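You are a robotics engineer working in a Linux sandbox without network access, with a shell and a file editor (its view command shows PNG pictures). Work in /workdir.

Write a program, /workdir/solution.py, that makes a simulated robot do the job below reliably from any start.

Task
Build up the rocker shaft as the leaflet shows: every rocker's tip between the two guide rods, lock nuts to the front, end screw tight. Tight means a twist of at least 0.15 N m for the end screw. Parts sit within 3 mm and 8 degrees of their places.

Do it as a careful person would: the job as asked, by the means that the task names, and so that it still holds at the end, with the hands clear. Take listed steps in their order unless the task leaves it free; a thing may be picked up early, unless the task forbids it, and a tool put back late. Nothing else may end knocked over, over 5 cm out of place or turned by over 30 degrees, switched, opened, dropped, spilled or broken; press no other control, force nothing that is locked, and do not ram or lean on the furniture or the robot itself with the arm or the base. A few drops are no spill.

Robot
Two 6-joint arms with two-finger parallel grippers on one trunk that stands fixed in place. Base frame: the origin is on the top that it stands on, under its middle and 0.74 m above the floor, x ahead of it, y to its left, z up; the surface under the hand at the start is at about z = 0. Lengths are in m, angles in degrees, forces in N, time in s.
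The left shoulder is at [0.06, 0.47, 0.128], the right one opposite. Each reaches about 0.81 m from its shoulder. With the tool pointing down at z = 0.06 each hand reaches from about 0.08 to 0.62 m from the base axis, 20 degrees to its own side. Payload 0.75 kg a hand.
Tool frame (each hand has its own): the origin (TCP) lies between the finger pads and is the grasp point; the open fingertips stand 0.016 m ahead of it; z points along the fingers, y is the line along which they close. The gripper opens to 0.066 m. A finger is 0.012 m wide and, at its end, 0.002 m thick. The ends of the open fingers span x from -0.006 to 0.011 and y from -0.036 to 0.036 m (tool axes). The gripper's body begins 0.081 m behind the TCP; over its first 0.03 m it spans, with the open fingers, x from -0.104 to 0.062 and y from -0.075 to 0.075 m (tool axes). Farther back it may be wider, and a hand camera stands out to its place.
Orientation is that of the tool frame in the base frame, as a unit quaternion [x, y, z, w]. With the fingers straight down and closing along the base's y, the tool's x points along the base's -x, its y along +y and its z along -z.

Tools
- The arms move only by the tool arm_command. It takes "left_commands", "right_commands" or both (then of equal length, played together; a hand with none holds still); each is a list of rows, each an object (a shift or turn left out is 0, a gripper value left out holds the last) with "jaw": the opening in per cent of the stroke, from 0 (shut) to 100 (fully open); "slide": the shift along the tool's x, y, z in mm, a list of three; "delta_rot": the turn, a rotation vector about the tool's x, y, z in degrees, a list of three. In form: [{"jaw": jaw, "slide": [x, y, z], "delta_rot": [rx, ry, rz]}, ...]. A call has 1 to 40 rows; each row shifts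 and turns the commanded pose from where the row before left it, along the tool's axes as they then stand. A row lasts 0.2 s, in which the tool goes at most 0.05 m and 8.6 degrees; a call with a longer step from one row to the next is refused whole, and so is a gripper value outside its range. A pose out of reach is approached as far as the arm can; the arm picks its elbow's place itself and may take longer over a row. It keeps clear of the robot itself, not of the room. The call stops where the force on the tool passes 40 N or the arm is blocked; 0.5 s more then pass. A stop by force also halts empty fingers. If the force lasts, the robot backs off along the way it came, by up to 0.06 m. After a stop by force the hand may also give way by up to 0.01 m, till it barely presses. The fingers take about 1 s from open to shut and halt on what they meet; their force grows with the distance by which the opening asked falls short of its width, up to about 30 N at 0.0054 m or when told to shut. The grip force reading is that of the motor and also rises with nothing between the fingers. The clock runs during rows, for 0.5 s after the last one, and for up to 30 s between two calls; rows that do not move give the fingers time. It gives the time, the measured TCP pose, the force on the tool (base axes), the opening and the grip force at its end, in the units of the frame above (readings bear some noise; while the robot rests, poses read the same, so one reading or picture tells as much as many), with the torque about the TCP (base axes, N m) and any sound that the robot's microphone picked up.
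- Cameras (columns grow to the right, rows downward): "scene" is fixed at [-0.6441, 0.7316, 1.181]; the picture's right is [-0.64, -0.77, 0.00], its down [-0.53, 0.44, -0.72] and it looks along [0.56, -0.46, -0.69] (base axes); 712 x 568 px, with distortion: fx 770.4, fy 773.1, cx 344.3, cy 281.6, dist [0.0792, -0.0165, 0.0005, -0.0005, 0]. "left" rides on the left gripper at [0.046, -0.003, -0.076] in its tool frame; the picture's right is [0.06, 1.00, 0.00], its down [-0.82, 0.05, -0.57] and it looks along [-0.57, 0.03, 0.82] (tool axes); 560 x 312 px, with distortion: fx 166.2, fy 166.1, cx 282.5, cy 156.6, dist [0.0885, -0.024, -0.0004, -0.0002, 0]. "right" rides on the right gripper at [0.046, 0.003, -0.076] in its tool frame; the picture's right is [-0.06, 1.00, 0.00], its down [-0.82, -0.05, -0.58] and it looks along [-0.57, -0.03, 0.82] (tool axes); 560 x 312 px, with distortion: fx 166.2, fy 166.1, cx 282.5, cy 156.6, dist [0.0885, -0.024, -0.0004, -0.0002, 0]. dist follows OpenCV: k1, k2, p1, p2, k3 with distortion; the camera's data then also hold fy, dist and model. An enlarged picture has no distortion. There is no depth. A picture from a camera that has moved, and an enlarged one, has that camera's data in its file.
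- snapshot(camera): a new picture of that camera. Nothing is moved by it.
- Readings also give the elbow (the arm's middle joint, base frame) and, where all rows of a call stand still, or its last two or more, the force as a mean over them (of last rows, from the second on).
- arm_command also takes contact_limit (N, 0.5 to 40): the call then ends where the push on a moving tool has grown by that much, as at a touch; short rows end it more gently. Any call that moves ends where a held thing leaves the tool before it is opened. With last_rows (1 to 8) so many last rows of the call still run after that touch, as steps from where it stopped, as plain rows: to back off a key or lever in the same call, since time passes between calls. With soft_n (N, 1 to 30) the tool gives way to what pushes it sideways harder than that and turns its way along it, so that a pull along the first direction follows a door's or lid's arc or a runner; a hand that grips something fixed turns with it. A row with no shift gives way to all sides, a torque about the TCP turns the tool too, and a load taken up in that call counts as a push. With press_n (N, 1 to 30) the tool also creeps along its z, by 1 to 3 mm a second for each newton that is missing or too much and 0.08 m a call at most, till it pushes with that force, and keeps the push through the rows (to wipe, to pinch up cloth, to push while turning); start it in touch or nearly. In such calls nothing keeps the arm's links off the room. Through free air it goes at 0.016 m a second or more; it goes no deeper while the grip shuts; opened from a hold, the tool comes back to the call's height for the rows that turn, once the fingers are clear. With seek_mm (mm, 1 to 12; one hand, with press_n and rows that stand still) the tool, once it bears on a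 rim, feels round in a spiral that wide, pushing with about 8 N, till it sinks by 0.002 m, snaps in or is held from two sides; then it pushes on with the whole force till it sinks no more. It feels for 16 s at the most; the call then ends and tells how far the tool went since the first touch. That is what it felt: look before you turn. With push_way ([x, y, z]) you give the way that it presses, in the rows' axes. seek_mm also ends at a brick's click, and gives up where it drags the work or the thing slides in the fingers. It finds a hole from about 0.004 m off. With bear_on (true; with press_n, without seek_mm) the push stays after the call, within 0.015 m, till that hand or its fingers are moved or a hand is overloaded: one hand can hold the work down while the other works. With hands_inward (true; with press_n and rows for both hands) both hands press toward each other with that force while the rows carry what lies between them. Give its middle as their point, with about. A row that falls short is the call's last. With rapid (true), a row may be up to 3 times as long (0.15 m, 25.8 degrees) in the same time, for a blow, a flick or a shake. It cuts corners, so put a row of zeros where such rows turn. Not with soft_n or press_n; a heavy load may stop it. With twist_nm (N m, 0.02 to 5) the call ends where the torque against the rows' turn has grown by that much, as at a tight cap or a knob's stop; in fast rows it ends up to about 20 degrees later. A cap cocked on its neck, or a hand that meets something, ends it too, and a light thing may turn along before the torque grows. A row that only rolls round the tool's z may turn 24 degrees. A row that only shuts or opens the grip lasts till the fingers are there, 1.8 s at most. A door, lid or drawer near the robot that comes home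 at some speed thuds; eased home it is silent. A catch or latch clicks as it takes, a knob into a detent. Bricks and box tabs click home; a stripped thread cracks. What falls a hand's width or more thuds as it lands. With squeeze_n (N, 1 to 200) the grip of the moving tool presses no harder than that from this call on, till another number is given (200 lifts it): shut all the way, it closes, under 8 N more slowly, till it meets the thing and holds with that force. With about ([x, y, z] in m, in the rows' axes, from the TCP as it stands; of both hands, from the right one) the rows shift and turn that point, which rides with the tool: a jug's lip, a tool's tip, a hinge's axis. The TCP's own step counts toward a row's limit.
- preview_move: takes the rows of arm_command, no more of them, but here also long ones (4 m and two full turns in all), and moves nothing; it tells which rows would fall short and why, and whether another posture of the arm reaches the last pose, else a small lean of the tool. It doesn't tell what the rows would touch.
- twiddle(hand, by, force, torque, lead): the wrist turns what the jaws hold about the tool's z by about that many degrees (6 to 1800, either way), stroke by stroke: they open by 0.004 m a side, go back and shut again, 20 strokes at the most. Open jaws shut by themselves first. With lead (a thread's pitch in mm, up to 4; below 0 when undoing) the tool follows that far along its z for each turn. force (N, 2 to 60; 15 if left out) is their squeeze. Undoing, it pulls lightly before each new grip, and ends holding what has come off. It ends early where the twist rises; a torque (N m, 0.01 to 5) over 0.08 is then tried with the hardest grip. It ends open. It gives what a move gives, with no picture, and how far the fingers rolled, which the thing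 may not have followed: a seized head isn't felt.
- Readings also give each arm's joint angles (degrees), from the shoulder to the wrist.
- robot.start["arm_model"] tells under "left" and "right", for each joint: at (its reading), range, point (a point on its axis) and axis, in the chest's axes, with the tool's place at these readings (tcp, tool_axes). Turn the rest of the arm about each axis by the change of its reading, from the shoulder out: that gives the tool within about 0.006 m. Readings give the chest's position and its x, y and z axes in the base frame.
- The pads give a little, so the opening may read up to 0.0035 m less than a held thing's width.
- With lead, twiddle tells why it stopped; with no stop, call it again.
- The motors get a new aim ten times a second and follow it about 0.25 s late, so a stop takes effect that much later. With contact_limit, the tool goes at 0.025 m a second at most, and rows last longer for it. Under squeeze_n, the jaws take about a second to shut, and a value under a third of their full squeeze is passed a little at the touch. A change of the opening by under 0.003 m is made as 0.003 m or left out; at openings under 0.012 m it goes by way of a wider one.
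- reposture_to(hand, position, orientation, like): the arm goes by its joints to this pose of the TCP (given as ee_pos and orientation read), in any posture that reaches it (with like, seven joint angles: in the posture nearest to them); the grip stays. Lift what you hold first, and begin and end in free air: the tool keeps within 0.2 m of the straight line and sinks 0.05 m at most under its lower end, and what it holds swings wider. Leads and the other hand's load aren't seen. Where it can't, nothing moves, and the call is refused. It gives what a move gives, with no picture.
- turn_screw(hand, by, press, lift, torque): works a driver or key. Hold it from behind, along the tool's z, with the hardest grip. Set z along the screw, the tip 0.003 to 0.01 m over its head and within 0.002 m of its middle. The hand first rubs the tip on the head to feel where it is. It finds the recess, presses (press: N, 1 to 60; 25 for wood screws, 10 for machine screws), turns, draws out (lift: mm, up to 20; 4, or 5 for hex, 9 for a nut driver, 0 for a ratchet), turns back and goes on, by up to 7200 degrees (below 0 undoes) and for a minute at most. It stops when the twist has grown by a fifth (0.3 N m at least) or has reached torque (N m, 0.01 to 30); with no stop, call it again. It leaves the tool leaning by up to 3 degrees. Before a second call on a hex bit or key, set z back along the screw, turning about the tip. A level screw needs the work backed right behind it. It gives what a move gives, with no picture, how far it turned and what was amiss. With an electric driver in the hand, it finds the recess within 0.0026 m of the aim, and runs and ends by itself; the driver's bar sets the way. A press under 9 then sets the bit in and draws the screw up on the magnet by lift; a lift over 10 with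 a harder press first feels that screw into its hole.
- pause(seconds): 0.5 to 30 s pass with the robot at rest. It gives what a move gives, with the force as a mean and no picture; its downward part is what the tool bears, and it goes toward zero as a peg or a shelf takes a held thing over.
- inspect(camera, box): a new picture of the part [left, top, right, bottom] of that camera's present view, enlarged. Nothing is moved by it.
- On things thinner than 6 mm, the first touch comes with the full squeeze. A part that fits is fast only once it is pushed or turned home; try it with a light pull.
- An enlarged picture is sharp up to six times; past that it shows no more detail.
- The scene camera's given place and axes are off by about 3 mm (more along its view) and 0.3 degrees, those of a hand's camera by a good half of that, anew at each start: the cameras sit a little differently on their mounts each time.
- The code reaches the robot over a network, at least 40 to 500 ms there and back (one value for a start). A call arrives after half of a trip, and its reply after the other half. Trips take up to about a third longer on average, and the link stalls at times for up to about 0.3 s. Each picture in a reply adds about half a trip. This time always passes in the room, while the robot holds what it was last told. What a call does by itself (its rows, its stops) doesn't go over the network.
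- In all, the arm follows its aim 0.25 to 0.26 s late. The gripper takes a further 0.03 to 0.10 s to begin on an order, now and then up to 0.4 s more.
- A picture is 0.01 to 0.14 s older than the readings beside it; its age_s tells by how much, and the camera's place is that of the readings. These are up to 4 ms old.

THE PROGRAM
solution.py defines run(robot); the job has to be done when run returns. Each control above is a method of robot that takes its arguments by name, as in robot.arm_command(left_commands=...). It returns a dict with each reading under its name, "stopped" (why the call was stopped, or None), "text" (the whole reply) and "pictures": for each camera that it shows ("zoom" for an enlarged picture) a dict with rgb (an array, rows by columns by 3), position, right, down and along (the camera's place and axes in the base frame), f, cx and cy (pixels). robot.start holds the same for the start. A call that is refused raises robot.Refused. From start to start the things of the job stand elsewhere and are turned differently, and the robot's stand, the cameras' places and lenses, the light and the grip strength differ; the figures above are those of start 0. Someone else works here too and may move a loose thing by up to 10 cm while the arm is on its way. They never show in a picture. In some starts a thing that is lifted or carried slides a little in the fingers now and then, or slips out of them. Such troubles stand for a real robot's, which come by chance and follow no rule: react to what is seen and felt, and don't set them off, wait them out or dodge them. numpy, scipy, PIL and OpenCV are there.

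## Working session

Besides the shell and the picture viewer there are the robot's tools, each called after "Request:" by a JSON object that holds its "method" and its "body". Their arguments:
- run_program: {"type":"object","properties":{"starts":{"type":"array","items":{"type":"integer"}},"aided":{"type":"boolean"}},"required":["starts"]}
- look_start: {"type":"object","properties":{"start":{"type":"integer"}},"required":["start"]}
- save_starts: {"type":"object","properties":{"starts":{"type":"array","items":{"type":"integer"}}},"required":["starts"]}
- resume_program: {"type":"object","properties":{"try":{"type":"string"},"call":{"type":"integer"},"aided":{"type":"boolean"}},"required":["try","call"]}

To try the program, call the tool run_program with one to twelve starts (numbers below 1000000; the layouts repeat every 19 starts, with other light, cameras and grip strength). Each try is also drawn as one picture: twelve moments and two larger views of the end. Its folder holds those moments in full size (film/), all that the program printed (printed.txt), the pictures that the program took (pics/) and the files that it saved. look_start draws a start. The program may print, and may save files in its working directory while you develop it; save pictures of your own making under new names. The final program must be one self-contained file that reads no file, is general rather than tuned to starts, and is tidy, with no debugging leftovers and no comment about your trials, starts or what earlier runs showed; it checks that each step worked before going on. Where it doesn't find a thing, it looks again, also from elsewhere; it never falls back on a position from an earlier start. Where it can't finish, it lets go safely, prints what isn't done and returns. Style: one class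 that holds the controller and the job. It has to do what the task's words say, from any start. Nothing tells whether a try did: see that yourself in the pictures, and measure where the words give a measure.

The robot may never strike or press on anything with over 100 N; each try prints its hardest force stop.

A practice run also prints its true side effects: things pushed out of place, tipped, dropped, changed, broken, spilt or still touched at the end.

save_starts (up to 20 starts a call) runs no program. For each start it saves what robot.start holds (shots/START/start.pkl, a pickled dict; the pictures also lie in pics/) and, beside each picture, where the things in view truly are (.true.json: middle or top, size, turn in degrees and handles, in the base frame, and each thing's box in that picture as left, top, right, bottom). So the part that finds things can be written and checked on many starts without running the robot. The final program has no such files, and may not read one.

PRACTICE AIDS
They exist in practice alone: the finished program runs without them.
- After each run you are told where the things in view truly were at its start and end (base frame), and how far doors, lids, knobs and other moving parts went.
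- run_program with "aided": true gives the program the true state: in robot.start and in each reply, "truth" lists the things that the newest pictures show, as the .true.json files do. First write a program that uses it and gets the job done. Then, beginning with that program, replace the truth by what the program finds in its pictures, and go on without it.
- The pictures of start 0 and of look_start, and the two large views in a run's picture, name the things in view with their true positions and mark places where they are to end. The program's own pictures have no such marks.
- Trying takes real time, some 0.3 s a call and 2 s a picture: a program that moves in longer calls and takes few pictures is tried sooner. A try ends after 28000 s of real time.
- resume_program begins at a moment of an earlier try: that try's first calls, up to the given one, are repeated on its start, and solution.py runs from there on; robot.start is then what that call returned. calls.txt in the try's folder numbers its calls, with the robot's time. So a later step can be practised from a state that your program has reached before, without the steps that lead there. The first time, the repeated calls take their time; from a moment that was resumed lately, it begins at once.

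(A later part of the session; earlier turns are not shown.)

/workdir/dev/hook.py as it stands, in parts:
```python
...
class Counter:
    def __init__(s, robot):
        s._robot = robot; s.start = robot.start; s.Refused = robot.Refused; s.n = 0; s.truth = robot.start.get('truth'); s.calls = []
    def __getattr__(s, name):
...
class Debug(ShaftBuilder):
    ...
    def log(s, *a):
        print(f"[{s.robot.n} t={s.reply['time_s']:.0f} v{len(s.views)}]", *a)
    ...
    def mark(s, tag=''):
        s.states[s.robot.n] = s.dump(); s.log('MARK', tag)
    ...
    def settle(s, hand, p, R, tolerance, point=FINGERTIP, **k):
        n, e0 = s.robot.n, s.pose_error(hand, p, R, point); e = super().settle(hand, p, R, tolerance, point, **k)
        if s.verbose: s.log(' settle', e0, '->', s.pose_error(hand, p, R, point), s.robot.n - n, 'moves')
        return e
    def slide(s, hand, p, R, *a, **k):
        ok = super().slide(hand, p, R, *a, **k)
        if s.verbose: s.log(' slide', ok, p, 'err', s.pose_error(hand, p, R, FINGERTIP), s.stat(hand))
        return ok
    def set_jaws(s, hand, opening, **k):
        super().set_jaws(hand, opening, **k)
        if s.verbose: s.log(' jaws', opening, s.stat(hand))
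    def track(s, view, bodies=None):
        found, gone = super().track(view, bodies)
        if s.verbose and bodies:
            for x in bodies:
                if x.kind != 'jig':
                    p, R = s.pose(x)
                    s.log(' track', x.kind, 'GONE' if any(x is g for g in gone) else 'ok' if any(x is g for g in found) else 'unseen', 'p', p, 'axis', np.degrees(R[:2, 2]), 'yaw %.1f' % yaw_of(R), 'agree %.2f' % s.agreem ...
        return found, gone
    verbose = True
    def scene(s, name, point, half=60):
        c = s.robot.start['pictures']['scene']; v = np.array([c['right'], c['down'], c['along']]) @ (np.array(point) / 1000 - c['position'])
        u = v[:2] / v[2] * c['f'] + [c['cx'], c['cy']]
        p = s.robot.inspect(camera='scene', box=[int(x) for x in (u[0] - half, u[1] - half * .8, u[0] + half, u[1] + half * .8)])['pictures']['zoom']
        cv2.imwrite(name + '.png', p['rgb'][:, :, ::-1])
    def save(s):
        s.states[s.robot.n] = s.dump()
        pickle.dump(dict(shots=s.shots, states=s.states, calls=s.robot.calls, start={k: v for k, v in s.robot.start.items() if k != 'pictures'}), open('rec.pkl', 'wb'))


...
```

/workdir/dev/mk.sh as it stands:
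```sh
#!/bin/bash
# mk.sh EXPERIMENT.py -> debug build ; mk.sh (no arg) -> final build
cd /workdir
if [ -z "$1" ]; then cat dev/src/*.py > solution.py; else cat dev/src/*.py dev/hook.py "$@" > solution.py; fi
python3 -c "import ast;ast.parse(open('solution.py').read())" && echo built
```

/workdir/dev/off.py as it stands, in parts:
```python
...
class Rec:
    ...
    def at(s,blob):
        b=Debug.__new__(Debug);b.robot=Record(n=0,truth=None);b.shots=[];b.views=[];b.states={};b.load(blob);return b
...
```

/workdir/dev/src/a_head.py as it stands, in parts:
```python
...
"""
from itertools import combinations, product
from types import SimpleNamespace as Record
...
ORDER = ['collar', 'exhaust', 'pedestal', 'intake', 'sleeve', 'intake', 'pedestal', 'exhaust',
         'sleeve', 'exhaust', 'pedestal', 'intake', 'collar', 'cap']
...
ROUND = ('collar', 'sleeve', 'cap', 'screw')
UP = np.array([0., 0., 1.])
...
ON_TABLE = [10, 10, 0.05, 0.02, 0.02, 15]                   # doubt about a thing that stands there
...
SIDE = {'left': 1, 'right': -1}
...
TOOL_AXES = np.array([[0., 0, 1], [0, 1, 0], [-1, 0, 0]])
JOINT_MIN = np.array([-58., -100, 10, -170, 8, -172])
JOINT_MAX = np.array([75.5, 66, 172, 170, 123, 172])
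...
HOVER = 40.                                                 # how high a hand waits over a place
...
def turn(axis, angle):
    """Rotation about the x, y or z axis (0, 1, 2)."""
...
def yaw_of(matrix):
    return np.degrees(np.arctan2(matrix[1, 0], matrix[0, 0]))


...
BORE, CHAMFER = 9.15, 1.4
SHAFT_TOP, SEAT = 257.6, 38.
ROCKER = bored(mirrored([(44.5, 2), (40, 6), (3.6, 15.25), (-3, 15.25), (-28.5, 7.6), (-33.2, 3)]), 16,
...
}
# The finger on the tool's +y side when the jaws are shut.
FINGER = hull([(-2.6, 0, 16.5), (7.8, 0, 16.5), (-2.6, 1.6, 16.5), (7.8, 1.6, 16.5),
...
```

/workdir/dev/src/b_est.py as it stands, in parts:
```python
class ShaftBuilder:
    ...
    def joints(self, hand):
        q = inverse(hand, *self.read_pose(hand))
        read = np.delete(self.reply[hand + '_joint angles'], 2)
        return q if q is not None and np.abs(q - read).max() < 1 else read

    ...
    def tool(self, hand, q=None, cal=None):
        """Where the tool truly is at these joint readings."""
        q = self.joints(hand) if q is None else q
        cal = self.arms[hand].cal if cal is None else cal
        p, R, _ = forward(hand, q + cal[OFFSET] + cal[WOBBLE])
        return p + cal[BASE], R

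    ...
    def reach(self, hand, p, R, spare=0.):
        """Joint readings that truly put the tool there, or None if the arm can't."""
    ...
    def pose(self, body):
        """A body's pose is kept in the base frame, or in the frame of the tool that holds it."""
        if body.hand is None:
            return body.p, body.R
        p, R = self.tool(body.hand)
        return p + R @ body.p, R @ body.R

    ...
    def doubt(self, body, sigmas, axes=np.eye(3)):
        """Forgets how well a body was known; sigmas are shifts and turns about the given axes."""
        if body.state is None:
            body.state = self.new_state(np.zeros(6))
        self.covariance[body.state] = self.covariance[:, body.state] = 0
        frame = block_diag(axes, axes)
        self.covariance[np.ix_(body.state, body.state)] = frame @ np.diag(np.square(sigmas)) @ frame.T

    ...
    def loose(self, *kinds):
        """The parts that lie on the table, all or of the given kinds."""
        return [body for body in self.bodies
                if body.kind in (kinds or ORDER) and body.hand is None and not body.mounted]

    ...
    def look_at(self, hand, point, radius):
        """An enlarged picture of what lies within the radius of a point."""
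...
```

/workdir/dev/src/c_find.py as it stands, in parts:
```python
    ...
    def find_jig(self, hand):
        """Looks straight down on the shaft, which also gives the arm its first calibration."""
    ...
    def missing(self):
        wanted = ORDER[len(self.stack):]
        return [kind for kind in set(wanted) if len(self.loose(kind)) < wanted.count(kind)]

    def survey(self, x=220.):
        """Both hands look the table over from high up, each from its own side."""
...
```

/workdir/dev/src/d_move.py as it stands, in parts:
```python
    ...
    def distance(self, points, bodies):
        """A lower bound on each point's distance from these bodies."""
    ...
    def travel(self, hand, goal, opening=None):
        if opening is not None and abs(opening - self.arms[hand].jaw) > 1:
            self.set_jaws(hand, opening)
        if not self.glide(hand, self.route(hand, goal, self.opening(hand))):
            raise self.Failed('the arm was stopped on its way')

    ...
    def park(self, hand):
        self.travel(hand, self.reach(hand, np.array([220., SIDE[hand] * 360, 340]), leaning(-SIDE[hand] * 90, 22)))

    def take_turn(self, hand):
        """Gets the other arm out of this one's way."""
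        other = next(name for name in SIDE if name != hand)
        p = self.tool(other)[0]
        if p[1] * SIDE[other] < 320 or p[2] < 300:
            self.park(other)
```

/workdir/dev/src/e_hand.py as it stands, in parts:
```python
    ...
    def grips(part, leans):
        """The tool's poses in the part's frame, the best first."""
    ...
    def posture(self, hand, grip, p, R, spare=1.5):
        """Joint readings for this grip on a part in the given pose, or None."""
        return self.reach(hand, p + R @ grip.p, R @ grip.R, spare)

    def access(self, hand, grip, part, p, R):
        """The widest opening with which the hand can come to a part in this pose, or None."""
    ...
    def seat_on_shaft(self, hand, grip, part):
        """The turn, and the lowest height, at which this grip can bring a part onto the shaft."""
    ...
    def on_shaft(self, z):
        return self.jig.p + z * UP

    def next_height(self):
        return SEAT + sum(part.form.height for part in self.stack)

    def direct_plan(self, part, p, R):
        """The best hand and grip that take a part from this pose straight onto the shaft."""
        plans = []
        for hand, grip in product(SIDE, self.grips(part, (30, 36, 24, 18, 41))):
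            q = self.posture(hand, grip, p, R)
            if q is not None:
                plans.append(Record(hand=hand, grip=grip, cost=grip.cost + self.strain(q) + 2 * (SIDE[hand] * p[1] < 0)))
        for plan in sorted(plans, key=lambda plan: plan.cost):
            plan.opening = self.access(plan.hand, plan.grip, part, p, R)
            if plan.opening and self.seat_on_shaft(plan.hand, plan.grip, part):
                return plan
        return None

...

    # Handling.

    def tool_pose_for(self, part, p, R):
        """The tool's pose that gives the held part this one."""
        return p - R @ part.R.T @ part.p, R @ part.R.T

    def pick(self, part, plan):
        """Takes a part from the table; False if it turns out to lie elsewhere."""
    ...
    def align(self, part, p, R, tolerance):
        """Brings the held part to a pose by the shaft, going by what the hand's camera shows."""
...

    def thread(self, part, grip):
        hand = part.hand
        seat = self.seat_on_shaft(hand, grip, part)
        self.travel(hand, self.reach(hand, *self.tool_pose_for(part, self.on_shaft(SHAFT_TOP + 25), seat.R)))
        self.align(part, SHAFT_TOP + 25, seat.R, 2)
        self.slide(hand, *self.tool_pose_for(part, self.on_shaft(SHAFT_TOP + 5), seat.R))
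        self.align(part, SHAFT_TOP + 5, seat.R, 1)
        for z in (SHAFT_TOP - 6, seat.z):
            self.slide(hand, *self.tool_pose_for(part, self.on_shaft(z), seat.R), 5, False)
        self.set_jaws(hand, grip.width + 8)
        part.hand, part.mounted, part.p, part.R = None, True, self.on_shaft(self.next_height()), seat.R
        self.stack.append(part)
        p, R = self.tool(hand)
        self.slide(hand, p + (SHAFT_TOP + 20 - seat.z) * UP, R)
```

```bash
cd /workdir/dev
python3 - <<'EOF'
f='src/a_head.py';s=open(f).read()
s=s.replace("SHAFT_TOP, SEAT = 257.6, 38.","SHAFT_TOP, SEAT = 257.6, 36.")
s=s.replace("JOINT_MIN = np.array([-58., -100, 10,","JOINT_MIN = np.array([-58., -100, 28,")
open(f,'w').write(s)
f='src/e_hand.py';s=open(f).read()
old=s[s.index("    def direct_plan"):s.index("    # Handling.")]
new='''    def plans(self, part, p, R, leans):
        """The ways in which a hand can take a part in this pose, the best first."""
        plans = []
        for hand, grip in product(SIDE, self.grips(part, leans)):
            q = self.posture(hand, grip, p, R)
            if q is not None:
                plans.append(Record(part=part, hand=hand, grip=grip,
                                    cost=grip.cost + self.strain(q) + 2 * (SIDE[hand] * p[1] < 0)))
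        for plan in sorted(plans, key=lambda plan: plan.cost):
            plan.opening = self.access(plan.hand, plan.grip, part, p, R)
            if plan.opening:
                yield plan

    def direct_plan(self, part, p, R):
        """A plan that takes a part from this pose straight onto the shaft, or None."""
        return next((plan for plan in self.plans(part, p, R, THREADING_LEANS)
                     if self.seat_on_shaft(plan.hand, plan.grip, part)), None)

    def staging_place(self, hand, grip, part):
        """A free place where this grip can put a part down so that a better one can take it up."""
        spots = np.array(list(product(range(120, 480, 25), range(-350, 351, 25), [8.])))
        room = self.distance(spots, [body for body in self.bodies if body is not part])
        spots = spots[room > part.form.solids[0].size + 22] * [1, 1, 0]
        handy = self.jig.p * [0, 1, 0] + [290, SIDE[hand] * 170, 0]
        yaws = range(0, 360, 45) if part.kind in ROUND else yaw_of(self.jig.R) - 90 + np.array([0, 25, -25, 50, -50, 80, -80])
        places = [(p, turn(2, yaw)) for p in sorted(spots, key=lambda p: np.linalg.norm(p - handy))[:40] for yaw in yaws]
        postures = [self.posture(hand, grip, *place, 4) for place in places]
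        costs = [np.inf if q is None else self.strain(q) + np.linalg.norm(p - handy) / 60 for q, (p, _) in zip(postures, places)]
        for index in np.argsort(costs)[:min(60, np.isfinite(costs).sum())]:
            p, R = places[index]
            opening = self.access(hand, grip, part, p, R)
            plan = opening and self.direct_plan(part, p, R)
            if plan and plan.cost < 6:
                return Record(p=p, R=R, opening=opening)
        return None

    def choose(self, kind):
        """The best plan for any loose part of this kind, or None."""
        direct = [self.direct_plan(part, part.p, part.R) for part in self.loose(kind)]
        if any(direct):
            return min(filter(None, direct), key=lambda plan: plan.cost)
        plans = [plan for part in self.loose(kind) for plan in islice(self.plans(part, part.p, part.R, ALL_LEANS), 4)]
        return next((plan for plan in sorted(plans, key=lambda plan: plan.cost)
                     if self.staging_place(plan.hand, plan.grip, plan.part)), None)

    @staticmethod
    def strain(q):
        """A cost that grows as the wrist twists, the arm stretches and joints near their limits."""
        margins = np.minimum(q - JOINT_MIN, JOINT_MAX - q)
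        return (q[3] / 45) ** 2 + (q[5] / 120) ** 2 + 3 * np.sum(np.maximum(1 - margins / [5, 10, 35, 10, 20, 15], 0) ** 2)

'''
s=s.replace(old,new)
old=s[s.index("    def thread("):]
new='''    def grip_on(self, part, width):
        """The grip as it truly is."""
        return Record(p=-part.p @ part.R, R=part.R.T, width=width)

    def let_go(self, part, opening):
        hand = part.hand
        part.p, part.R = self.pose(part)
        part.hand = None
        self.set_jaws(hand, opening)

    def put_down(self, part):
        hand = part.hand
        place = self.staging_place(hand, self.grip_on(part, self.opening(hand)), part)
        self.travel(hand, self.reach(hand, *self.tool_pose_for(part, place.p + HOVER * UP, place.R)))
        self.track(self.look_at(hand, self.pose(part)[0], 45), [part])
        self.slide(hand, *self.tool_pose_for(part, place.p + 8 * UP, place.R))
        self.settle(hand, *self.tool_pose_for(part, place.p + 6 * UP, place.R), 2, part.p)
        self.slide(hand, *self.tool_pose_for(part, place.p - 1.5 * UP, place.R), 4, False)
        self.let_go(part, place.opening)
        part.p, part.R = part.p * [1, 1, 0], turn(2, yaw_of(part.R))
        self.doubt(part, [3, 3] + ON_TABLE[2:])
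        p, R = self.tool(hand)
        self.slide(hand, p + HOVER * UP, R)
        self.track(self.look_at(hand, part.p, 50), [part])

    def thread(self, part, seat):
        hand = part.hand
        self.travel(hand, self.reach(hand, *self.tool_pose_for(part, self.on_shaft(SHAFT_TOP + 25), seat.R)))
        self.align(part, SHAFT_TOP + 25, seat.R, 3)
        self.slide(hand, *self.tool_pose_for(part, self.on_shaft(SHAFT_TOP + 6), seat.R))
        self.align(part, SHAFT_TOP + 6, seat.R, 1)
        for z in np.linspace(SHAFT_TOP - 6, seat.z, int((SHAFT_TOP - seat.z) / 10) + 1):
            self.slide(hand, *self.tool_pose_for(part, self.on_shaft(z), seat.R), 5, False)
            if self.pose(part)[0][2] > z + 5:
                break
        self.let_go(part, self.opening(hand) + 9)
        part.mounted, part.p, part.R = True, self.on_shaft(self.next_height()), seat.R
        self.stack.append(part)
        p, R = self.tool(hand)
        self.slide(hand, np.r_[p[:2], SHAFT_TOP + 45], R)

    def mount(self, kind):
        for _ in range(4):
            plan = self.choose(kind)
            part = plan.part
            if self.pick(part, plan):
                self.track(self.look_at(plan.hand, self.pose(part)[0], 45), [part])
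                grip = self.grip_on(part, self.opening(plan.hand))
                seat = 12 < np.degrees(np.arcsin(grip.R[2, 0])) < 46 and self.seat_on_shaft(plan.hand, grip, part)
                if seat:
                    return self.thread(part, seat)
                self.put_down(part)

'''
s=s.replace(old,new)
open(f,'w').write(s)
f='src/a_head.py';s=open(f).read()
s=s.replace("from itertools import combinations, product","from itertools import combinations, islice, product")
s=s.replace("# The finger on the tool's +y side","THREADING_LEANS = (30, 36, 24, 18, 41)                      # the camera then looks down the bore\nALL_LEANS = THREADING_LEANS + (10, 0, -15, -30, -40, -46, -51)\n# The finger on the tool's +y side")
open(f,'w').write(s)
f='hook.py';s=open(f).read()
s=s.replace("    verbose = True\n","""    def pick(s, part, plan):
        s.log('PICK', part.kind, part.p[:2], 'yaw %.0f' % yaw_of(part.R), plan.hand, 'cost %.1f' % plan.cost, plan.opening, 'lean %.0f head %.0f' % (np.degrees(np.arcsin(plan.grip.R[2, 0])), yaw_of(plan.grip.R)), s.posture(plan.hand, plan.grip, part.p, part.R))
        return super().pick(part, plan)
    def put_down(s, part):
        s.log('PUT DOWN'); return super().put_down(part)
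    def glide(s, hand, way, *a, **k):
        q0 = s.joints(hand); ok = super().glide(hand, way, *a, **k); q = s.joints(hand)
        s.robot.moves.append((hand, s.arms[hand].command, q, way[-1], (way[-2] if len(way) > 1 else q0), ok, any(x.hand == hand for x in s.bodies), sys._getframe(1).f_code.co_name)); return ok
    verbose = True
""").replace("s.calls = []","s.calls = []; s.moves = []").replace("calls=s.robot.calls,","calls=s.robot.calls, moves=s.robot.moves,")
open(f,'w').write(s)
EOF
cat > e2.py <<'EOF'


def main(b):
    for hand in SIDE:
        b.take_turn(hand); b.find_jig(hand); b.log('jig', b.jig.p, yaw_of(b.jig.R), b.arms[hand].cal[:9])
    b.park('right')
    b.survey()
    b.log([(x.kind[:3], x.p[:2].round(), round(yaw_of(x.R))) for x in b.bodies], b.missing())
    b.bodies = [x for x in b.bodies if x.kind != 'leaflet']
    b.mark('surveyed')
    for kind in ORDER:
        b.mount(kind)
        b.mark('threaded')
    b.look_at('right', b.on_shaft(255), 30); b.scene('s_' + kind, b.on_shaft(150), 80)
    print('\n' * 30)
EOF
cat > t6.py <<'EOF'
from off import *
r=Rec('012');b=r.at(r.states[40])
b.bodies = [x for x in b.bodies if x.kind != 'leaflet']
for kind in ORDER:
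    t=time.time();p=b.choose(kind);x=p.part;d=b.direct_plan(x,x.p,x.R)
    print(x.kind,x.p,p and (p.hand,round(p.cost,1),p.opening,(x.R@p.grip.R)[:,2],b.posture(p.hand,p.grip,x.p,x.R)),d is not None or b.staging_place(p.hand,p.grip,x),round(time.time()-t,2))
    x.mounted=True;x.p=b.on_shaft(b.next_height());x.R=turn(2,-90);b.stack.append(x)
EOF
python3 t6.py; cd ..; dev/mk.sh dev/e2.py
```

```text
collar [373.12 -89.56   0.  ] ('right', np.float64(0.6), np.float64(48.0), array([-0.48,  0.15, -0.87]), array([38.58, 48.81, 58.8 , 25.82, 93.02, 51.1 ])) True 0.1
exhaust [338.99 255.21   0.  ] ('left', np.float64(1.4), np.float64(50.5), array([ 0.03, -0.5 , -0.87]), array([ 22.44,   6.02, 132.79,  44.5 ,  37.11,  75.96])) True 0.14
pedestal [ 430.62 -161.77    0.  ] ('right', np.float64(1.5), np.float64(62.5), array([ 0.13,  0.48, -0.87]), array([ 28.87,  23.41, 104.65,  38.11,  38.95, 105.21])) True 0.19
intake [346.67  92.14   0.  ] ('left', np.float64(1.5), np.float64(50.5), array([ 0.1 , -0.49, -0.87]), array([ 46.9 ,  18.66, 112.97,  32.37,  26.23, 117.76])) True 0.11
sleeve [ 172.78 -275.72   -0.  ] ('right', np.float64(0.0), np.float64(46.0), array([-0.26, -0.42, -0.87]), array([ 57.73,  13.45, 121.29,   1.49,  78.52,  -1.5 ])) True 0.06
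intake [206.23 156.76  -0.  ] ('left', np.float64(1.7), np.float64(50.5), array([-0.02, -0.41, -0.91]), array([ 57.65,   1.49, 136.15,  29.3 ,  25.75, 115.26])) True 0.09
pedestal [ 142.03 -201.56   -0.  ] ('right', np.float64(5.2), np.float64(62.5), array([ 0.2 ,  0.46, -0.87]), array([  72.56,  -11.78,  154.58,  -25.55,   11.57, -149.38])) True 0.21
exhaust [215.46 270.6    0.  ] ('left', np.float64(2.5), np.float64(50.5), array([ 0.07, -0.4 , -0.91]), array([ 41.07, -14.86, 154.38,  32.4 ,  25.17, 109.59])) True 0.21
sleeve [  93.99 -125.21    0.  ] ('right', np.float64(0.5), np.float64(46.0), array([-0.49, -0.1 , -0.87]), array([ 67.2 ,  21.86, 107.33,  27.49,  73.49,  41.74])) True 0.05
exhaust [126.56 128.36   0.  ] ('left', np.float64(13.2), np.float64(54.0), array([-0.03, -0.59, -0.81]), array([ 72.97,  -0.73, 145.93,  82.43,  10.97,  76.2 ])) True 0.21
pedestal [ 262.17 -188.38   -0.  ] ('right', np.float64(1.2), np.float64(58.0), array([-0.49, -0.11, -0.87]), array([42.46, 30.01, 92.99, 16.15, 86.73, 23.88])) namespace(p=array([ 295., -175.,    0.]), R=array([[ 0.77,  0.64,  0.  ],
       [-0.64,  0.77,  0.  ],
       [ 0.  ,  0.  ,  1.  ]]), opening=np.float64(58.0)) 0.33
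intake [271.17 148.86  -0.  ] ('left', np.float64(2.0), np.float64(50.5), array([ 0.1 , -0.39, -0.91]), array([ 52.7 ,   6.08, 129.83,  20.14,  23.11, 135.67])) True 0.08
collar [102.9  -37.12  -0.  ] ('right', np.float64(1.2), np.float64(48.0), array([-0.39,  0.13, -0.91]), array([70.7 , 26.03, 98.73, 29.41, 61.69, 72.46])) True 0.11
cap [ 420.37 -230.69   -0.  ] ('right', np.float64(0.1), np.float64(48.0), array([-0.38, -0.33, -0.87]), array([ 33.91,  48.06,  60.13,  -1.99, 104.92,  -7.88])) True 0.04
built
```

Request:
{"method": "run_program", "body": {"starts": [7], "aided": true}}

```text
start 7: the program ran to its end; ended at 662 s after 381 calls; force stops 1, the hardest at 46 N; side effects: none; picture: runs/014_start7/film.png
truly, at the start (base frame, m): thrust collar middle [0.097, -0.033, 0.005], turned -120.0 degrees; exhaust rocker middle [0.124, 0.127, 0.008], turned -63.0 degrees; shaft pedestal middle [0.143, -0.201, 0.01], turned -114.0 degrees; intake rocker middle [0.2, 0.155, 0.008], turned -93.0 degrees; spacer sleeve middle [0.088, -0.121, 0.01], turned -106.0 degrees; intake rocker middle [0.267, 0.147, 0.008], turned -75.0 degrees; shaft pedestal middle [0.264, -0.183, 0.01], turned -77.0 degrees; exhaust rocker middle [0.211, 0.269, 0.008], turned -80.0 degrees; spacer sleeve middle [0.167, -0.272, 0.01], turned -98.0 degrees; exhaust rocker middle [0.334, 0.253, 0.008], turned -87.0 degrees; shaft pedestal middle [0.431, -0.16, 0.01], turned -104.0 degrees; intake rocker middle [0.342, 0.09, 0.008], turned -79.0 degrees; thrust collar middle [0.368, -0.086, 0.005], turned -73.0 degrees; shaft end cap middle [0.415, -0.227, 0.006], turned -56.0 degrees; end screw middle [0.257, -0.327, 0.031], turned -95.0 degrees; hex key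 middle [0.327, -0.332, 0.048], turned -95.0 degrees
truly, at the end (base frame, m): thrust collar middle [0.097, -0.033, 0.005], turned -120.0 degrees; exhaust rocker middle [0.247, 0.0, 0.246], turned -104.0 degrees; shaft pedestal middle [0.305, 0.164, 0.019], turned -30.0 degrees; intake rocker middle [0.248, 0.0, 0.126], turned -95.0 degrees; spacer sleeve middle [0.25, 0.005, 0.16], turned 151.0 degrees; intake rocker middle [0.265, 0.147, 0.008], turned -75.0 degrees; shaft pedestal middle [0.257, 0.006, 0.263], turned -91.0 degrees; exhaust rocker middle [0.249, -0.001, 0.142], turned -86.0 degrees; spacer sleeve middle [0.25, 0.005, 0.108], turned 155.0 degrees; exhaust rocker middle [0.248, -0.001, 0.054], turned -95.0 degrees; shaft pedestal middle [0.257, 0.005, 0.072], turned -94.0 degrees; intake rocker middle [0.249, -0.001, 0.09], turned -89.0 degrees; thrust collar middle [0.25, 0.005, 0.041], turned -151.0 degrees; shaft end cap middle [0.415, -0.227, 0.006], turned -56.0 degrees; end screw middle [0.257, -0.327, 0.031], turned -95.0 degrees; hex key middle [0.327, -0.332, 0.048], turned -95.0 degrees
 one
Traceback (most recent call last):
  File "solution.py", line 1322, in run
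    main(b)
    ~~~~^^^
  File "solution.py", line 1338, in main
    b.mount(kind)
    ~~~~~~~^^^^^^
  File "solution.py", line 1220, in mount
    if self.pick(part, plan):
       ~~~~~~~~~^^^^^^^^^^^^
  File "solution.py", line 1302, in pick
    return super().pick(part, plan)
           ~~~~~~~~~~~~^^^^^^^^^^^^
  File "solution.py", line 1154, in pick
    self.settle(hand, part.p + part.R @ grip.p + 12 * UP, part.R @ grip.R, 1.5)
    ~~~~~~~~~~~^^^^^^^^^^^^^^^^^^^^^^^^^^^^^^^^^^^^^^^^^^^^^^^^^^^^^^^^^^^^^^^^
  File "solution.py", line 1282, in settle
    n, e0 = s.robot.n, s.pose_error(hand, p, R, point); e = super().settle(hand, p, R, tolerance, point, **k)
                                                            ~~~~~~~~~~~~~~^^^^^^^^^^^^^^^^^^^^^^^^^^^^^^^^^^^
  File "solution.py", line 1012, in settle
    raise self.Failed('the arm was stopped')
<run_path>.ShaftBuilder.Failed: the arm was stopped
```

```bash
cd /workdir; grep -v '^$' runs/014_start7/printed.txt | grep -v Traceback | awk '/PICK/{n++} n>=7' | cut -c1-210 | head -130
```

```text
[209 t=355 v74] PICK pedestal [ 142.58 -201.52] yaw -114 right cost 4.4 62.5 lean 24 head 180 [  72.18  -10.93  149.91   -9.45   20.72 -165.64]
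[211 t=362 v74]  jaws 62.5 F=[-0.1, 2.6, -0.5] T=[-0.07, -0.11, -0.08] w=62.6 g=0.1
[215 t=375 v76]  track pedestal ok p [ 142.62 -201.67   -0.  ] axis [-0.  0.] yaw -113.8 agree 0.78   jig [249.22   1.78]
[216 t=378 v76]  slide True [ 145.66 -211.64   36.32] err [-0.18 -0.56 -0.04  0.35  0.13 -0.01] F=[2.3, 1.3, 5.0] T=[-0.13, 0.05, 0.02] w=62.6 g=0.0
[217 t=378 v77]  track pedestal ok p [ 142.53 -201.66   -0.01] axis [-0. -0.] yaw -113.7 agree 0.73   jig [249.21   1.8 ]
[217 t=378 v77]  settle [-0.26 -0.45 -0.02  0.36  0.05  0.17] -> [-0.26 -0.45 -0.02  0.36  0.05  0.17] 0 moves
[218 t=380 v77]  slide True [ 145.58 -211.62   25.32] err [-2.09  0.92 -0.06 -0.11  0.21  0.22] F=[1.4, 2.1, 4.0] T=[-0.11, 0.0, 0.03] w=62.6 g=0.1
[219 t=382 v77]  settle [-2.09  0.92 -1.06 -0.11  0.21  0.22] -> [ 0.51 -0.04 -0.22 -0.35  0.19 -0.13] 1 moves
[220 t=384 v77]  jaws 0 F=[2.1, -1.0, 2.0] T=[0.03, 0.03, 0.04] w=42.0 g=25.8
[221 t=386 v77]  slide True [ 144.55 -212.55   63.91] err [ 3.34  0.18 -0.38 -0.08 -0.32 -0.86] F=[-1.5, 0.6, -7.9] T=[0.01, -0.01, -0.04] w=42.0 g=26.0
[222 t=386 v78]  track pedestal ok p [ 135.99 -202.51   39.13] axis [4.09 2.23] yaw -113.0 agree 0.98 inhand [-3.09 -8.63 25.88] jig [249.23   1.83]
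[225 t=401 v79]  track pedestal ok p [243.7    5.41 275.94] axis [0.18 1.05] yaw -89.4 agree 0.87 inhand [-3.06 -8.59 25.81] jig [249.21   1.89]
[226 t=403 v79]  settle [ 5.51 -3.52  6.68  1.06 -0.15 -0.34] -> [ 0.29 -0.34  0.    0.46 -0.03  0.18] 1 moves
[227 t=403 v80]  track pedestal ok p [248.82   2.45 282.59] axis [0.07 0.49] yaw -89.9 agree 0.88 inhand [-3.06 -8.6  25.78] jig [249.2    1.88]
[228 t=405 v80]  slide True [256.76  -7.37 288.21] err [ 0.11  0.44  1.72  0.39 -0.3   0.05] F=[7.2, 14.5, 6.8] T=[-0.21, 0.03, -0.1] w=42.0 g=25.8
[229 t=405 v81]  track pedestal ok p [248.93   1.4  261.99] axis [0.38 0.41] yaw -89.8 agree 0.92 inhand [-3.05 -8.62 25.73] jig [249.19   1.9 ]
[231 t=408 v81]  settle [ 0.26  0.5   1.63  0.42 -0.34  0.03] -> [-0.4   0.58 -0.3  -0.13 -0.12 -0.5 ] 2 moves
[232 t=408 v82]  track pedestal ok p [249.45   1.15 263.82] axis [ 0.21 -0.05] yaw -89.2 agree 0.92 inhand [-3.05 -8.62 25.69] jig [249.18   1.92]
[233 t=411 v82]  slide True [256.74  -7.33 276.13] err [-1.42  0.2  -5.36 -0.68  0.24  0.15] F=[7.3, 12.4, 6.6] T=[-0.13, 0.07, 0.05] w=42.0 g=25.7
[234 t=413 v82]  jaws 51.0 F=[0.9, -0.1, 0.7] T=[-0.08, 0.11, 0.05] w=51.0 g=0.0
[235 t=414 v82]  slide True [258.26  -7.68 302.6 ] err [ 1.54  0.5  -6.87 -0.79  0.23 -0.18] F=[-6.2, -12.6, -8.9] T=[0.17, -0.06, 0.08] w=51.0 g=0.1
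[235 t=414 v82] MARK threaded
[235 t=414 v82] PICK exhaust [214.38 270.72] yaw -79 left cost 2.5 50.5 lean 24 head -0 [ 41.53 -15.31 154.49  31.64  25.31 110.58]
[237 t=420 v82]  jaws 50.5 F=[0.2, 0.8, -0.6] T=[-0.1, 0.01, -0.07] w=50.6 g=0.0
[240 t=424 v84]  track exhaust ok p [214.87 271.04   0.  ] axis [-0.  0.] yaw -79.6 agree 1.00   jig [249.39   2.01]
[241 t=427 v84]  slide True [213.5  278.51  34.33] err [-0.2   0.63 -0.53  0.17  0.18  0.26] F=[-1.9, -1.6, 4.1] T=[0.08, 0.08, 0.03] w=50.6 g=0.0
[242 t=427 v85]  track exhaust ok p [215.04 271.16   0.  ] axis [-0.  0.] yaw -79.7 agree 0.97   jig [249.47   2.02]
[242 t=427 v85]  settle [ 0.24  0.81 -0.41  0.13  0.09  0.24] -> [ 0.24  0.81 -0.41  0.13  0.09  0.24] 0 moves
[243 t=429 v85]  slide True [213.69 278.63  23.33] err [-0.67  0.07 -0.2  -0.12 -0.28 -0.62] F=[0.4, -0.8, 4.3] T=[0.07, 0.1, 0.01] w=50.6 g=0.1
[243 t=429 v85]  settle [-0.67  0.07 -1.2  -0.12 -0.28 -0.62] -> [-0.67  0.07 -1.2  -0.12 -0.28 -0.62] 0 moves
[244 t=430 v85]  jaws 0 F=[1.0, -2.3, 4.6] T=[0.11, 0.16, 0.02] w=30.7 g=25.9
[245 t=433 v85]  slide True [213.93 278.29  63.09] err [-0.15  1.02 -2.31  0.35  0.49  0.98] F=[-0.3, -1.1, -8.0] T=[-0.06, -0.13, -0.05] w=30.7 g=26.2
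[246 t=433 v86]  track exhaust ok p [215.62 271.43  42.54] axis [ 0.25 -2.78] yaw -80.7 agree 0.89 inhand [-3.65 -0.05 23.37] jig [249.46   1.98]
[248 t=439 v87]  track exhaust ok p [251.4    3.99 276.86] axis [-0.33 -2.75] yaw -88.5 agree 0.85 inhand [-4.02 -0.07 23.5 ] jig [249.46   1.96]
[249 t=441 v87]  settle [-1.95 -2.02  5.75 -2.73  0.4  -1.26] -> [-0.65  0.06  2.45  0.06 -0.09 -0.26] 1 moves
[250 t=441 v88]  track exhaust ok p [250.08   1.84 280.37] axis [-0.04  0.18] yaw -89.6 agree 0.81 inhand [-4.02 -0.11 23.47] jig [249.45   1.97]
[251 t=443 v88]  slide True [249.33   9.71 286.13] err [ -0.46  -0.05 -13.14   1.7    0.75  -0.21] F=[3.3, -8.1, 9.4] T=[0.11, 0.0, 0.13] w=30.7 g=26.0
[252 t=443 v89]  track exhaust ok p [250.08   1.84 276.59] axis [-0.7  1.7] yaw -89.6 agree 0.82 inhand [-4.03 -0.11 23.45] jig [249.45   1.96]
   [260 arm_command]  heard: thud
[260 t=455 v89]  settle [ -0.63   0.12 -12.97   1.72   0.74  -0.24] -> [-37.54 -16.3   13.54  -2.62   0.25  -3.7 ] 8 moves
[261 t=455 v90]  track exhaust ok p [286.55  18.45 249.8 ] axis [-0.03 -2.97] yaw -86.2 agree 0.59 inhand [-4.08 -0.12 23.4 ] jig [249.45   1.98]
[269 t=469 v90]  settle [-37.11 -16.47  13.82  -2.96   0.17  -3.6 ] -> [ 0.51 -0.3   1.4  -0.35 -0.04 -0.02] 8 moves
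[270 t=469 v91]  track exhaust ok p [249.32   1.98 262.34] axis [-0.   -0.26] yaw -89.7 agree 0.64 inhand [-4.08 -0.14 23.4 ] jig [249.49   1.98]
[271 t=472 v91]  slide True [249.36   9.7  274.08] err [ 1.52  1.04 -2.46  0.51 -0.22 -0.12] F=[4.6, -12.6, 6.8] T=[0.06, 0.01, 0.11] w=30.7 g=26.0
[272 t=473 v91]  slide True [249.36   9.7  264.88] err [-0.3   1.94 -5.55  0.94  0.03 -0.19] F=[4.7, -12.8, 6.4] T=[0.02, 0.03, 0.08] w=30.7 g=25.7
[273 t=475 v91]  jaws 39.7 F=[4.2, -9.8, 4.2] T=[-0.07, 0.07, 0.07] w=39.7 g=0.1
[274 t=477 v91]  slide True [249.21   9.92 302.6 ] err [ 0.89 -0.12 -1.92  0.11  0.2   0.19] F=[-5.5, 10.1, -7.0] T=[-0.14, -0.02, -0.12] w=39.7 g=0.1
[274 t=477 v91] MARK threaded
[274 t=477 v91] PICK sleeve [  94.67 -124.91] yaw 0 right cost 0.4 46.0 lean 30 head -165 [ 68.05  22.09 105.79  25.58  75.54  40.45]
[276 t=483 v91]  jaws 46.0 F=[2.4, 2.9, 3.7] T=[-0.13, 0.09, -0.12] w=46.2 g=0.0
[279 t=488 v93]  track sleeve ok p [  94.39 -125.04    0.  ] axis [ 0. -0.] yaw -0.2 agree 0.96   jig [249.4    1.81]
[280 t=491 v93]  slide True [ 103.19 -122.71   35.57] err [-1.23  0.06  0.11  0.12  0.17  0.29] F=[-0.1, -0.3, 3.1] T=[-0.05, -0.15, -0.05] w=46.2 g=0.0
[281 t=491 v94]  track sleeve ok p [  94.32 -125.12   -0.  ] axis [-0. -0.] yaw 0.2 agree 0.89   jig [249.38   1.72]
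[282 t=493 v94]  settle [-1.47 -0.15 -0.17  0.12  0.18  0.62] -> [-1.04  0.38  0.96 -0.03 -0.08 -0.17] 1 moves
[283 t=494 v94]  slide True [ 103.11 -122.74   24.56] err [-0.42 -0.54 -1.4  -0.26  0.01 -0.14] F=[2.3, 0.9, 3.6] T=[-0.17, -0.02, 0.03] w=46.2 g=0.1
[285 t=497 v94]  settle [-0.42 -0.54 -2.4  -0.26  0.01 -0.14] -> [ 0.76  0.47  0.46  0.21 -0.27 -0.38] 2 moves
[286 t=498 v94]  jaws 0 F=[0.7, 4.3, -0.8] T=[0.03, -0.11, -0.14] w=25.0 g=25.7
[287 t=500 v94]  slide True [ 102.3  -123.19   63.35] err [-0.88 -0.27  0.92  0.14 -0.19 -0.16] F=[-1.5, -0.7, -7.2] T=[0.21, 0.01, 0.01] w=25.0 g=25.8
[288 t=500 v95]  track sleeve ok p [  95.   -126.48   37.89] axis [-0.33 -0.15] yaw 0.7 agree 0.99 inhand [-5.09 -1.06 25.23] jig [249.38   1.73]
[290 t=507 v96]  track sleeve ok p [242.63   2.12 280.93] axis [0.39 0.59] yaw -104.5 agree 0.99 inhand [-5.17 -1.09 25.34] jig [249.35   1.75]
[291 t=509 v96]  settle [ 6.72 -0.38  1.69  0.59 -0.39 -0.41] -> [-0.89 -0.4  -0.12  0.2  -0.13  0.17] 1 moves
[292 t=509 v97]  track sleeve ok p [250.34   1.93 282.54] axis [0.09 0.24] yaw -105.3 agree 0.96 inhand [-5.19 -1.07 25.37] jig [249.36   1.75]
[293 t=511 v97]  slide True [250.66  -6.82 288.04] err [-0.32 -0.27  1.86  0.22 -0.38  0.14] F=[7.4, 13.9, 7.2] T=[-0.18, 0.02, -0.07] w=25.0 g=26.0
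[294 t=511 v98]  track sleeve ok p [249.39   1.94 261.93] axis [0.38 0.19] yaw -105.1 agree 0.98 inhand [-5.21 -1.08 25.39] jig [249.35   1.76]
[295 t=513 v98]  settle [-0.04 -0.19  1.69  0.19 -0.38  0.17] -> [ 0.03 -0.19  1.08 -0.16  0.06 -0.21] 1 moves
[296 t=513 v99]  track sleeve ok p [249.49   2.05 262.58] axis [-0.09 -0.18] yaw -104.7 agree 0.98 inhand [-5.22 -1.09 25.41] jig [249.35   1.76]
[297 t=516 v99]  slide True [250.67  -6.8  276.09] err [ 0.63  0.09 -0.1  -0.15 -0.24 -0.12] F=[6.0, 11.2, 6.1] T=[-0.12, 0.08, -0.09] w=25.0 g=25.8
[298 t=517 v99]  slide True [250.67  -6.8  266.89] err [ 0.83 -0.17  0.95  0.1  -0.    0.01] F=[7.6, 11.9, 5.0] T=[-0.06, 0.15, -0.03] w=25.0 g=26.2
[299 t=519 v99]  slide True [250.67  -6.8  257.69] err [ 0.45 -0.07 -0.17 -0.11 -0.01 -0.16] F=[5.5, 11.1, 3.4] T=[0.0, -0.11, 0.04] w=25.0 g=26.3
[300 t=520 v99]  slide True [250.67  -6.8  248.49] err [ 0.37  0.07  0.5  -0.03 -0.34  0.16] F=[6.0, 13.2, 5.4] T=[-0.16, 0.04, -0.05] w=25.0 g=26.2
[301 t=522 v99]  jaws 34.0 F=[1.4, 2.1, 1.5] T=[-0.06, 0.1, 0.05] w=33.8 g=0.0
[302 t=525 v99]  slide True [250.71  -6.76 302.6 ] err [ 0.11  0.56 -1.12 -0.11  0.13  0.25] F=[-6.4, -11.7, -8.3] T=[0.15, -0.03, 0.1] w=33.8 g=0.2
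[302 t=525 v99] MARK threaded
[302 t=525 v99] PICK exhaust [126.32 128.51] yaw -63 left cost 13.2 54.0 lean 36 head -30 [ 73.19  -1.21 146.18  80.04  10.8   78.67]
[304 t=531 v99]  jaws 54.0 F=[1.5, -1.4, 2.1] T=[0.08, 0.14, 0.07] w=53.6 g=0.0
[307 t=535 v101]  track exhaust ok p [126.3  128.72  -0.01] axis [-0.  0.] yaw -62.8 agree 0.99   jig [249.39   1.85]
[308 t=538 v101]  slide True [126.94 138.7   32.69] err [ 0.78 -0.11 -0.5   0.03  0.11  0.66] F=[-1.3, 0.5, 0.2] T=[-0.03, -0.1, 0.0] w=53.6 g=0.0
[309 t=538 v102]  track exhaust ok p [126.33 128.81  -0.01] axis [-0.  0.] yaw -62.7 agree 0.99   jig [249.44   1.86]
[309 t=538 v102]  settle [ 0.97  0.42 -0.87  0.09 -0.02  0.65] -> [ 0.97  0.42 -0.87  0.09 -0.02  0.65] 0 moves
[310 t=540 v102]  slide True [126.95 138.79  21.68] err [-1.18  1.79 -0.51  0.43 -0.03 -0.35] F=[0.6, -0.3, 1.6] T=[0.02, 0.14, 0.02] w=53.6 g=0.0
[313 t=544 v102]  settle [-1.18  1.79 -1.51  0.43 -0.03 -0.35] -> [-0.16 -0.41  0.46 -0.23 -0.19 -0.56] 3 moves
[314 t=546 v102]  jaws 0 F=[1.7, -0.8, 2.7] T=[0.0, 0.0, 0.07] w=31.1 g=26.1
[315 t=548 v102]  slide True [126.84 139.24  60.17] err [-0.85 -0.29 -2.35 -0.12  0.55  0.02] F=[1.3, -1.1, -5.5] T=[0.04, 0.04, -0.09] w=31.1 g=26.2
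[316 t=548 v103]  track exhaust ok p [126.63 130.33  41.67] axis [-0.88  2.57] yaw -74.2 agree 0.95 inhand [-3.58 -0.2  22.22] jig [249.41   1.85]
[318 t=555 v104]  track exhaust ok p [245.72   1.55 279.24] axis [ 0.81 -2.1 ] yaw -90.6 agree 0.93 inhand [-4.   -0.13 22.34] jig [249.42   1.84]
[321 t=560 v104]  settle [ 3.7   0.29  3.39 -2.08 -0.77  0.73] -> [ 0.48 -0.77  2.01  0.17 -0.14 -0.22] 3 moves
[322 t=560 v105]  track exhaust ok p [249.1    2.71 280.48] axis [0.12 0.05] yaw -89.7 agree 0.97 inhand [-4.02 -0.14 22.3 ] jig [249.42   1.84]
[323 t=562 v105]  slide True [252.19  10.8  284.25] err [-0.51  0.2   0.64 -0.14 -0.15  0.21] F=[6.7, -12.7, 4.2] T=[0.21, 0.0, 0.05] w=31.1 g=26.0
[324 t=562 v106]  track exhaust ok p [249.97   1.94 262.83] axis [ 0.21 -0.23] yaw -90.1 agree 0.93 inhand [-4.   -0.1  22.26] jig [249.42   1.83]
[325 t=564 v106]  slide True [252.22  10.77 272.21] err [-0.72 -0.64 -3.87  0.41  0.35 -0.07] F=[7.6, -9.1, 5.4] T=[0.22, 0.06, 0.07] w=31.1 g=26.0
[326 t=566 v106]  slide True [252.22  10.77 263.01] err [ -0.07   0.48 -11.43   1.62   0.35  -0.03] F=[2.3, -1.1, 12.8] T=[0.2, 0.18, 0.04] w=31.1 g=26.1
[327 t=568 v106]  jaws 40.099999999999994 F=[-1.2, 2.9, 1.3] T=[-0.12, 0.01, 0.04] w=39.9 g=0.0
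[328 t=570 v106]  slide True [253.27  10.89 302.6 ] err [ 0.84 -0.13 -3.02  0.52  0.64  0.26] F=[-5.2, 9.6, -6.2] T=[-0.12, -0.04, -0.08] w=39.9 g=0.2
[328 t=570 v106] MARK threaded
[328 t=570 v106] PICK pedestal [ 262.47 -187.9 ] yaw -77 right cost 1.2 58.0 lean 30 head -90 [42.8  29.4  93.06 15.63 87.2  24.38]
[330 t=576 v106]  jaws 58.0 F=[2.9, 3.3, 4.5] T=[-0.13, 0.07, -0.12] w=58.0 g=0.1
[333 t=581 v108]  track pedestal ok p [ 262.49 -187.9     0.  ] axis [-0. -0.] yaw -77.1 agree 0.52   jig [249.43   1.82]
[334 t=584 v108]  slide True [ 285.02 -182.75   35.57] err [ 0.21  0.31  0.21  0.18  0.01 -0.02] F=[2.6, 1.4, 3.9] T=[-0.05, 0.16, -0.09] w=58.0 g=0.1
[335 t=584 v109]  track pedestal ok p [ 262.48 -187.91   -0.  ] axis [ 0. -0.] yaw -77.2 agree 0.67   jig [249.43   1.8 ]
[335 t=584 v109]  settle [ 0.11  0.06 -0.02  0.12  0.06 -0.08] -> [ 0.11  0.06 -0.02  0.12  0.06 -0.08] 0 moves
[336 t=586 v109]  slide True [ 285.01 -182.79   24.57] err [ 0.07 -0.31 -0.28  0.02  0.05 -0.08] F=[2.9, 2.3, 3.5] T=[-0.23, 0.03, 0.0] w=58.0 g=0.0
[336 t=586 v109]  settle [ 0.07 -0.31 -1.28  0.02  0.05 -0.08] -> [ 0.07 -0.31 -1.28  0.02  0.05 -0.08] 0 moves
[337 t=587 v109]  jaws 0 F=[1.6, 2.6, 2.9] T=[0.01, -0.1, -0.04] w=37.6 g=26.0
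[338 t=590 v109]  slide True [ 284.04 -182.9    63.24] err [-0.38  0.81  3.17  0.31 -0.23 -0.12] F=[-0.7, -0.5, -7.2] T=[0.21, -0.09, 0.01] w=37.6 g=26.0
[339 t=590 v110]  track pedestal ok p [ 262.8  -189.52   35.6 ] axis [ 1.15 -0.32] yaw -77.4 agree 0.75 inhand [ 7.17 -0.91 32.24] jig [249.42   1.81]
[339 t=590 v110] PUT DOWN
[341 t=593 v111]  track pedestal ok p [ 294.08 -174.08   40.46] axis [-0.26 -0.02] yaw -40.1 agree 0.70 inhand [ 7.1  -0.96 32.29] jig [249.42   1.81]
[342 t=596 v111]  slide True [ 308.17 -157.28   32.63] err [-0.78  0.57 -0.24  0.16  0.44 -0.29] F=[1.1, 2.4, 1.9] T=[-0.09, 0.09, -0.12] w=37.6 g=26.3
[342 t=596 v111]  settle [-0.92  0.64 -2.22  0.16  0.44 -0.29] -> [-0.92  0.64 -2.22  0.16  0.44 -0.29] 0 moves
[343 t=598 v111]  slide True [ 308.17 -157.28   23.13] err [-0.88  0.45 -0.11 -0.09 -0.09 -0.31] F=[1.7, 2.0, 2.3] T=[-0.17, 0.0, -0.01] w=37.6 g=25.9
[344 t=600 v111]  jaws 57.6 F=[2.5, 4.4, 2.0] T=[-0.18, 0.02, 0.02] w=57.5 g=0.0
[345 t=602 v111]  slide True [ 308.73 -157.64   62.83] err [ 0.21 -0.12  1.01  0.46 -0.44 -0.13] F=[-1.3, -0.8, -6.4] T=[0.15, -0.13, 0.02] w=57.5 g=0.1
[346 t=602 v112]  track pedestal ok p [ 295.78 -175.7    -0.  ] axis [-0.  0.] yaw -40.6 agree 0.68   jig [249.61   2.16]
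[346 t=602 v112] PICK pedestal [ 295.78 -175.7 ] yaw -41 right cost 0.8 62.5 lean 30 head 180 [ 34.52  21.48 107.04  33.43  66.64  56.53]
[347 t=604 v112]  jaws 62.5 F=[2.4, 3.1, 1.0] T=[-0.02, 0.15, -0.01] w=62.6 g=0.0
[350 t=609 v114]  track pedestal ok p [ 295.71 -175.82   -0.01] axis [-0. -0.] yaw -40.7 agree 0.76   jig [249.71   2.36]
[351 t=613 v114]  slide True [ 307.04 -176.59   35.56] err [-0.65  0.38 -0.29 -0.08  0.65  0.04] F=[2.0, 2.1, 4.6] T=[-0.11, 0.07, 0.05] w=62.6 g=0.0
[352 t=613 v115]  track pedestal ok p [ 295.77 -175.86   -0.01] axis [-0. -0.] yaw -40.3 agree 0.80   jig [249.62   2.41]
[352 t=613 v115]  settle [-0.34  0.2  -0.37 -0.09  0.58  0.52] -> [-0.34  0.2  -0.37 -0.09  0.58  0.52] 0 moves
[353 t=615 v115]  slide True [ 307.11 -176.56   24.56] err [ 1.19  0.68  1.17  0.24 -0.46  0.07] F=[-2.2, -0.6, 2.8] T=[-0.11, 0.09, 0.04] w=62.6 g=0.1
[356 t=619 v115]  settle [ 1.19  0.68  0.17  0.24 -0.46  0.07] -> [-1.54 -1.04 -1.3  -0.07  0.18 -0.05] 3 moves
[357 t=621 v115]  jaws 0 F=[6.8, 5.5, 1.0] T=[-0.01, 0.15, -0.02] w=42.0 g=25.6
[358 t=623 v115]  slide True [ 308.62 -175.73   64.88] err [-1.02  1.76  1.98  0.38 -0.23 -0.05] F=[-0.4, -1.0, -7.2] T=[0.12, -0.11, -0.02] w=42.0 g=25.8
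[359 t=623 v116]  track pedestal ok p [ 296.89 -177.24   37.15] axis [0.51 0.16] yaw -39.6 agree 0.91 inhand [-4.03 -7.89 27.12] jig [249.63   2.4 ]
[361 t=630 v117]  track pedestal ok p [247.05   3.42 275.13] axis [0.09 1.45] yaw -89.3 agree 0.87 inhand [-4.18 -7.92 27.21] jig [249.63   2.39]
[362 t=632 v117]  settle [ 2.58 -1.03  7.5   1.47 -0.03 -0.54] -> [-0.77 -0.79  1.33  0.7   0.08  0.49] 1 moves
[363 t=632 v118]  track pedestal ok p [250.27   3.08 281.02] axis [0.   0.72] yaw -90.4 agree 0.88 inhand [-4.22 -7.92 27.26] jig [249.63   2.39]
[364 t=634 v118]  slide True [257.44  -7.5  289.42] err [-0.75 -0.62 -3.4  -0.55  0.33  0.21] F=[7.4, 14.8, 6.4] T=[-0.24, 0.05, -0.08] w=42.0 g=26.3
[365 t=634 v119]  track pedestal ok p [250.57   3.25 267.03] axis [-0.3  -0.57] yaw -90.1 agree 0.89 inhand [-4.24 -7.92 27.27] jig [249.63   2.38]
[366 t=636 v119]  settle [-0.94 -0.87 -3.4  -0.55  0.36  0.24] -> [-0.47 -0.34  0.29 -0.28  0.16  0.11] 1 moves
```

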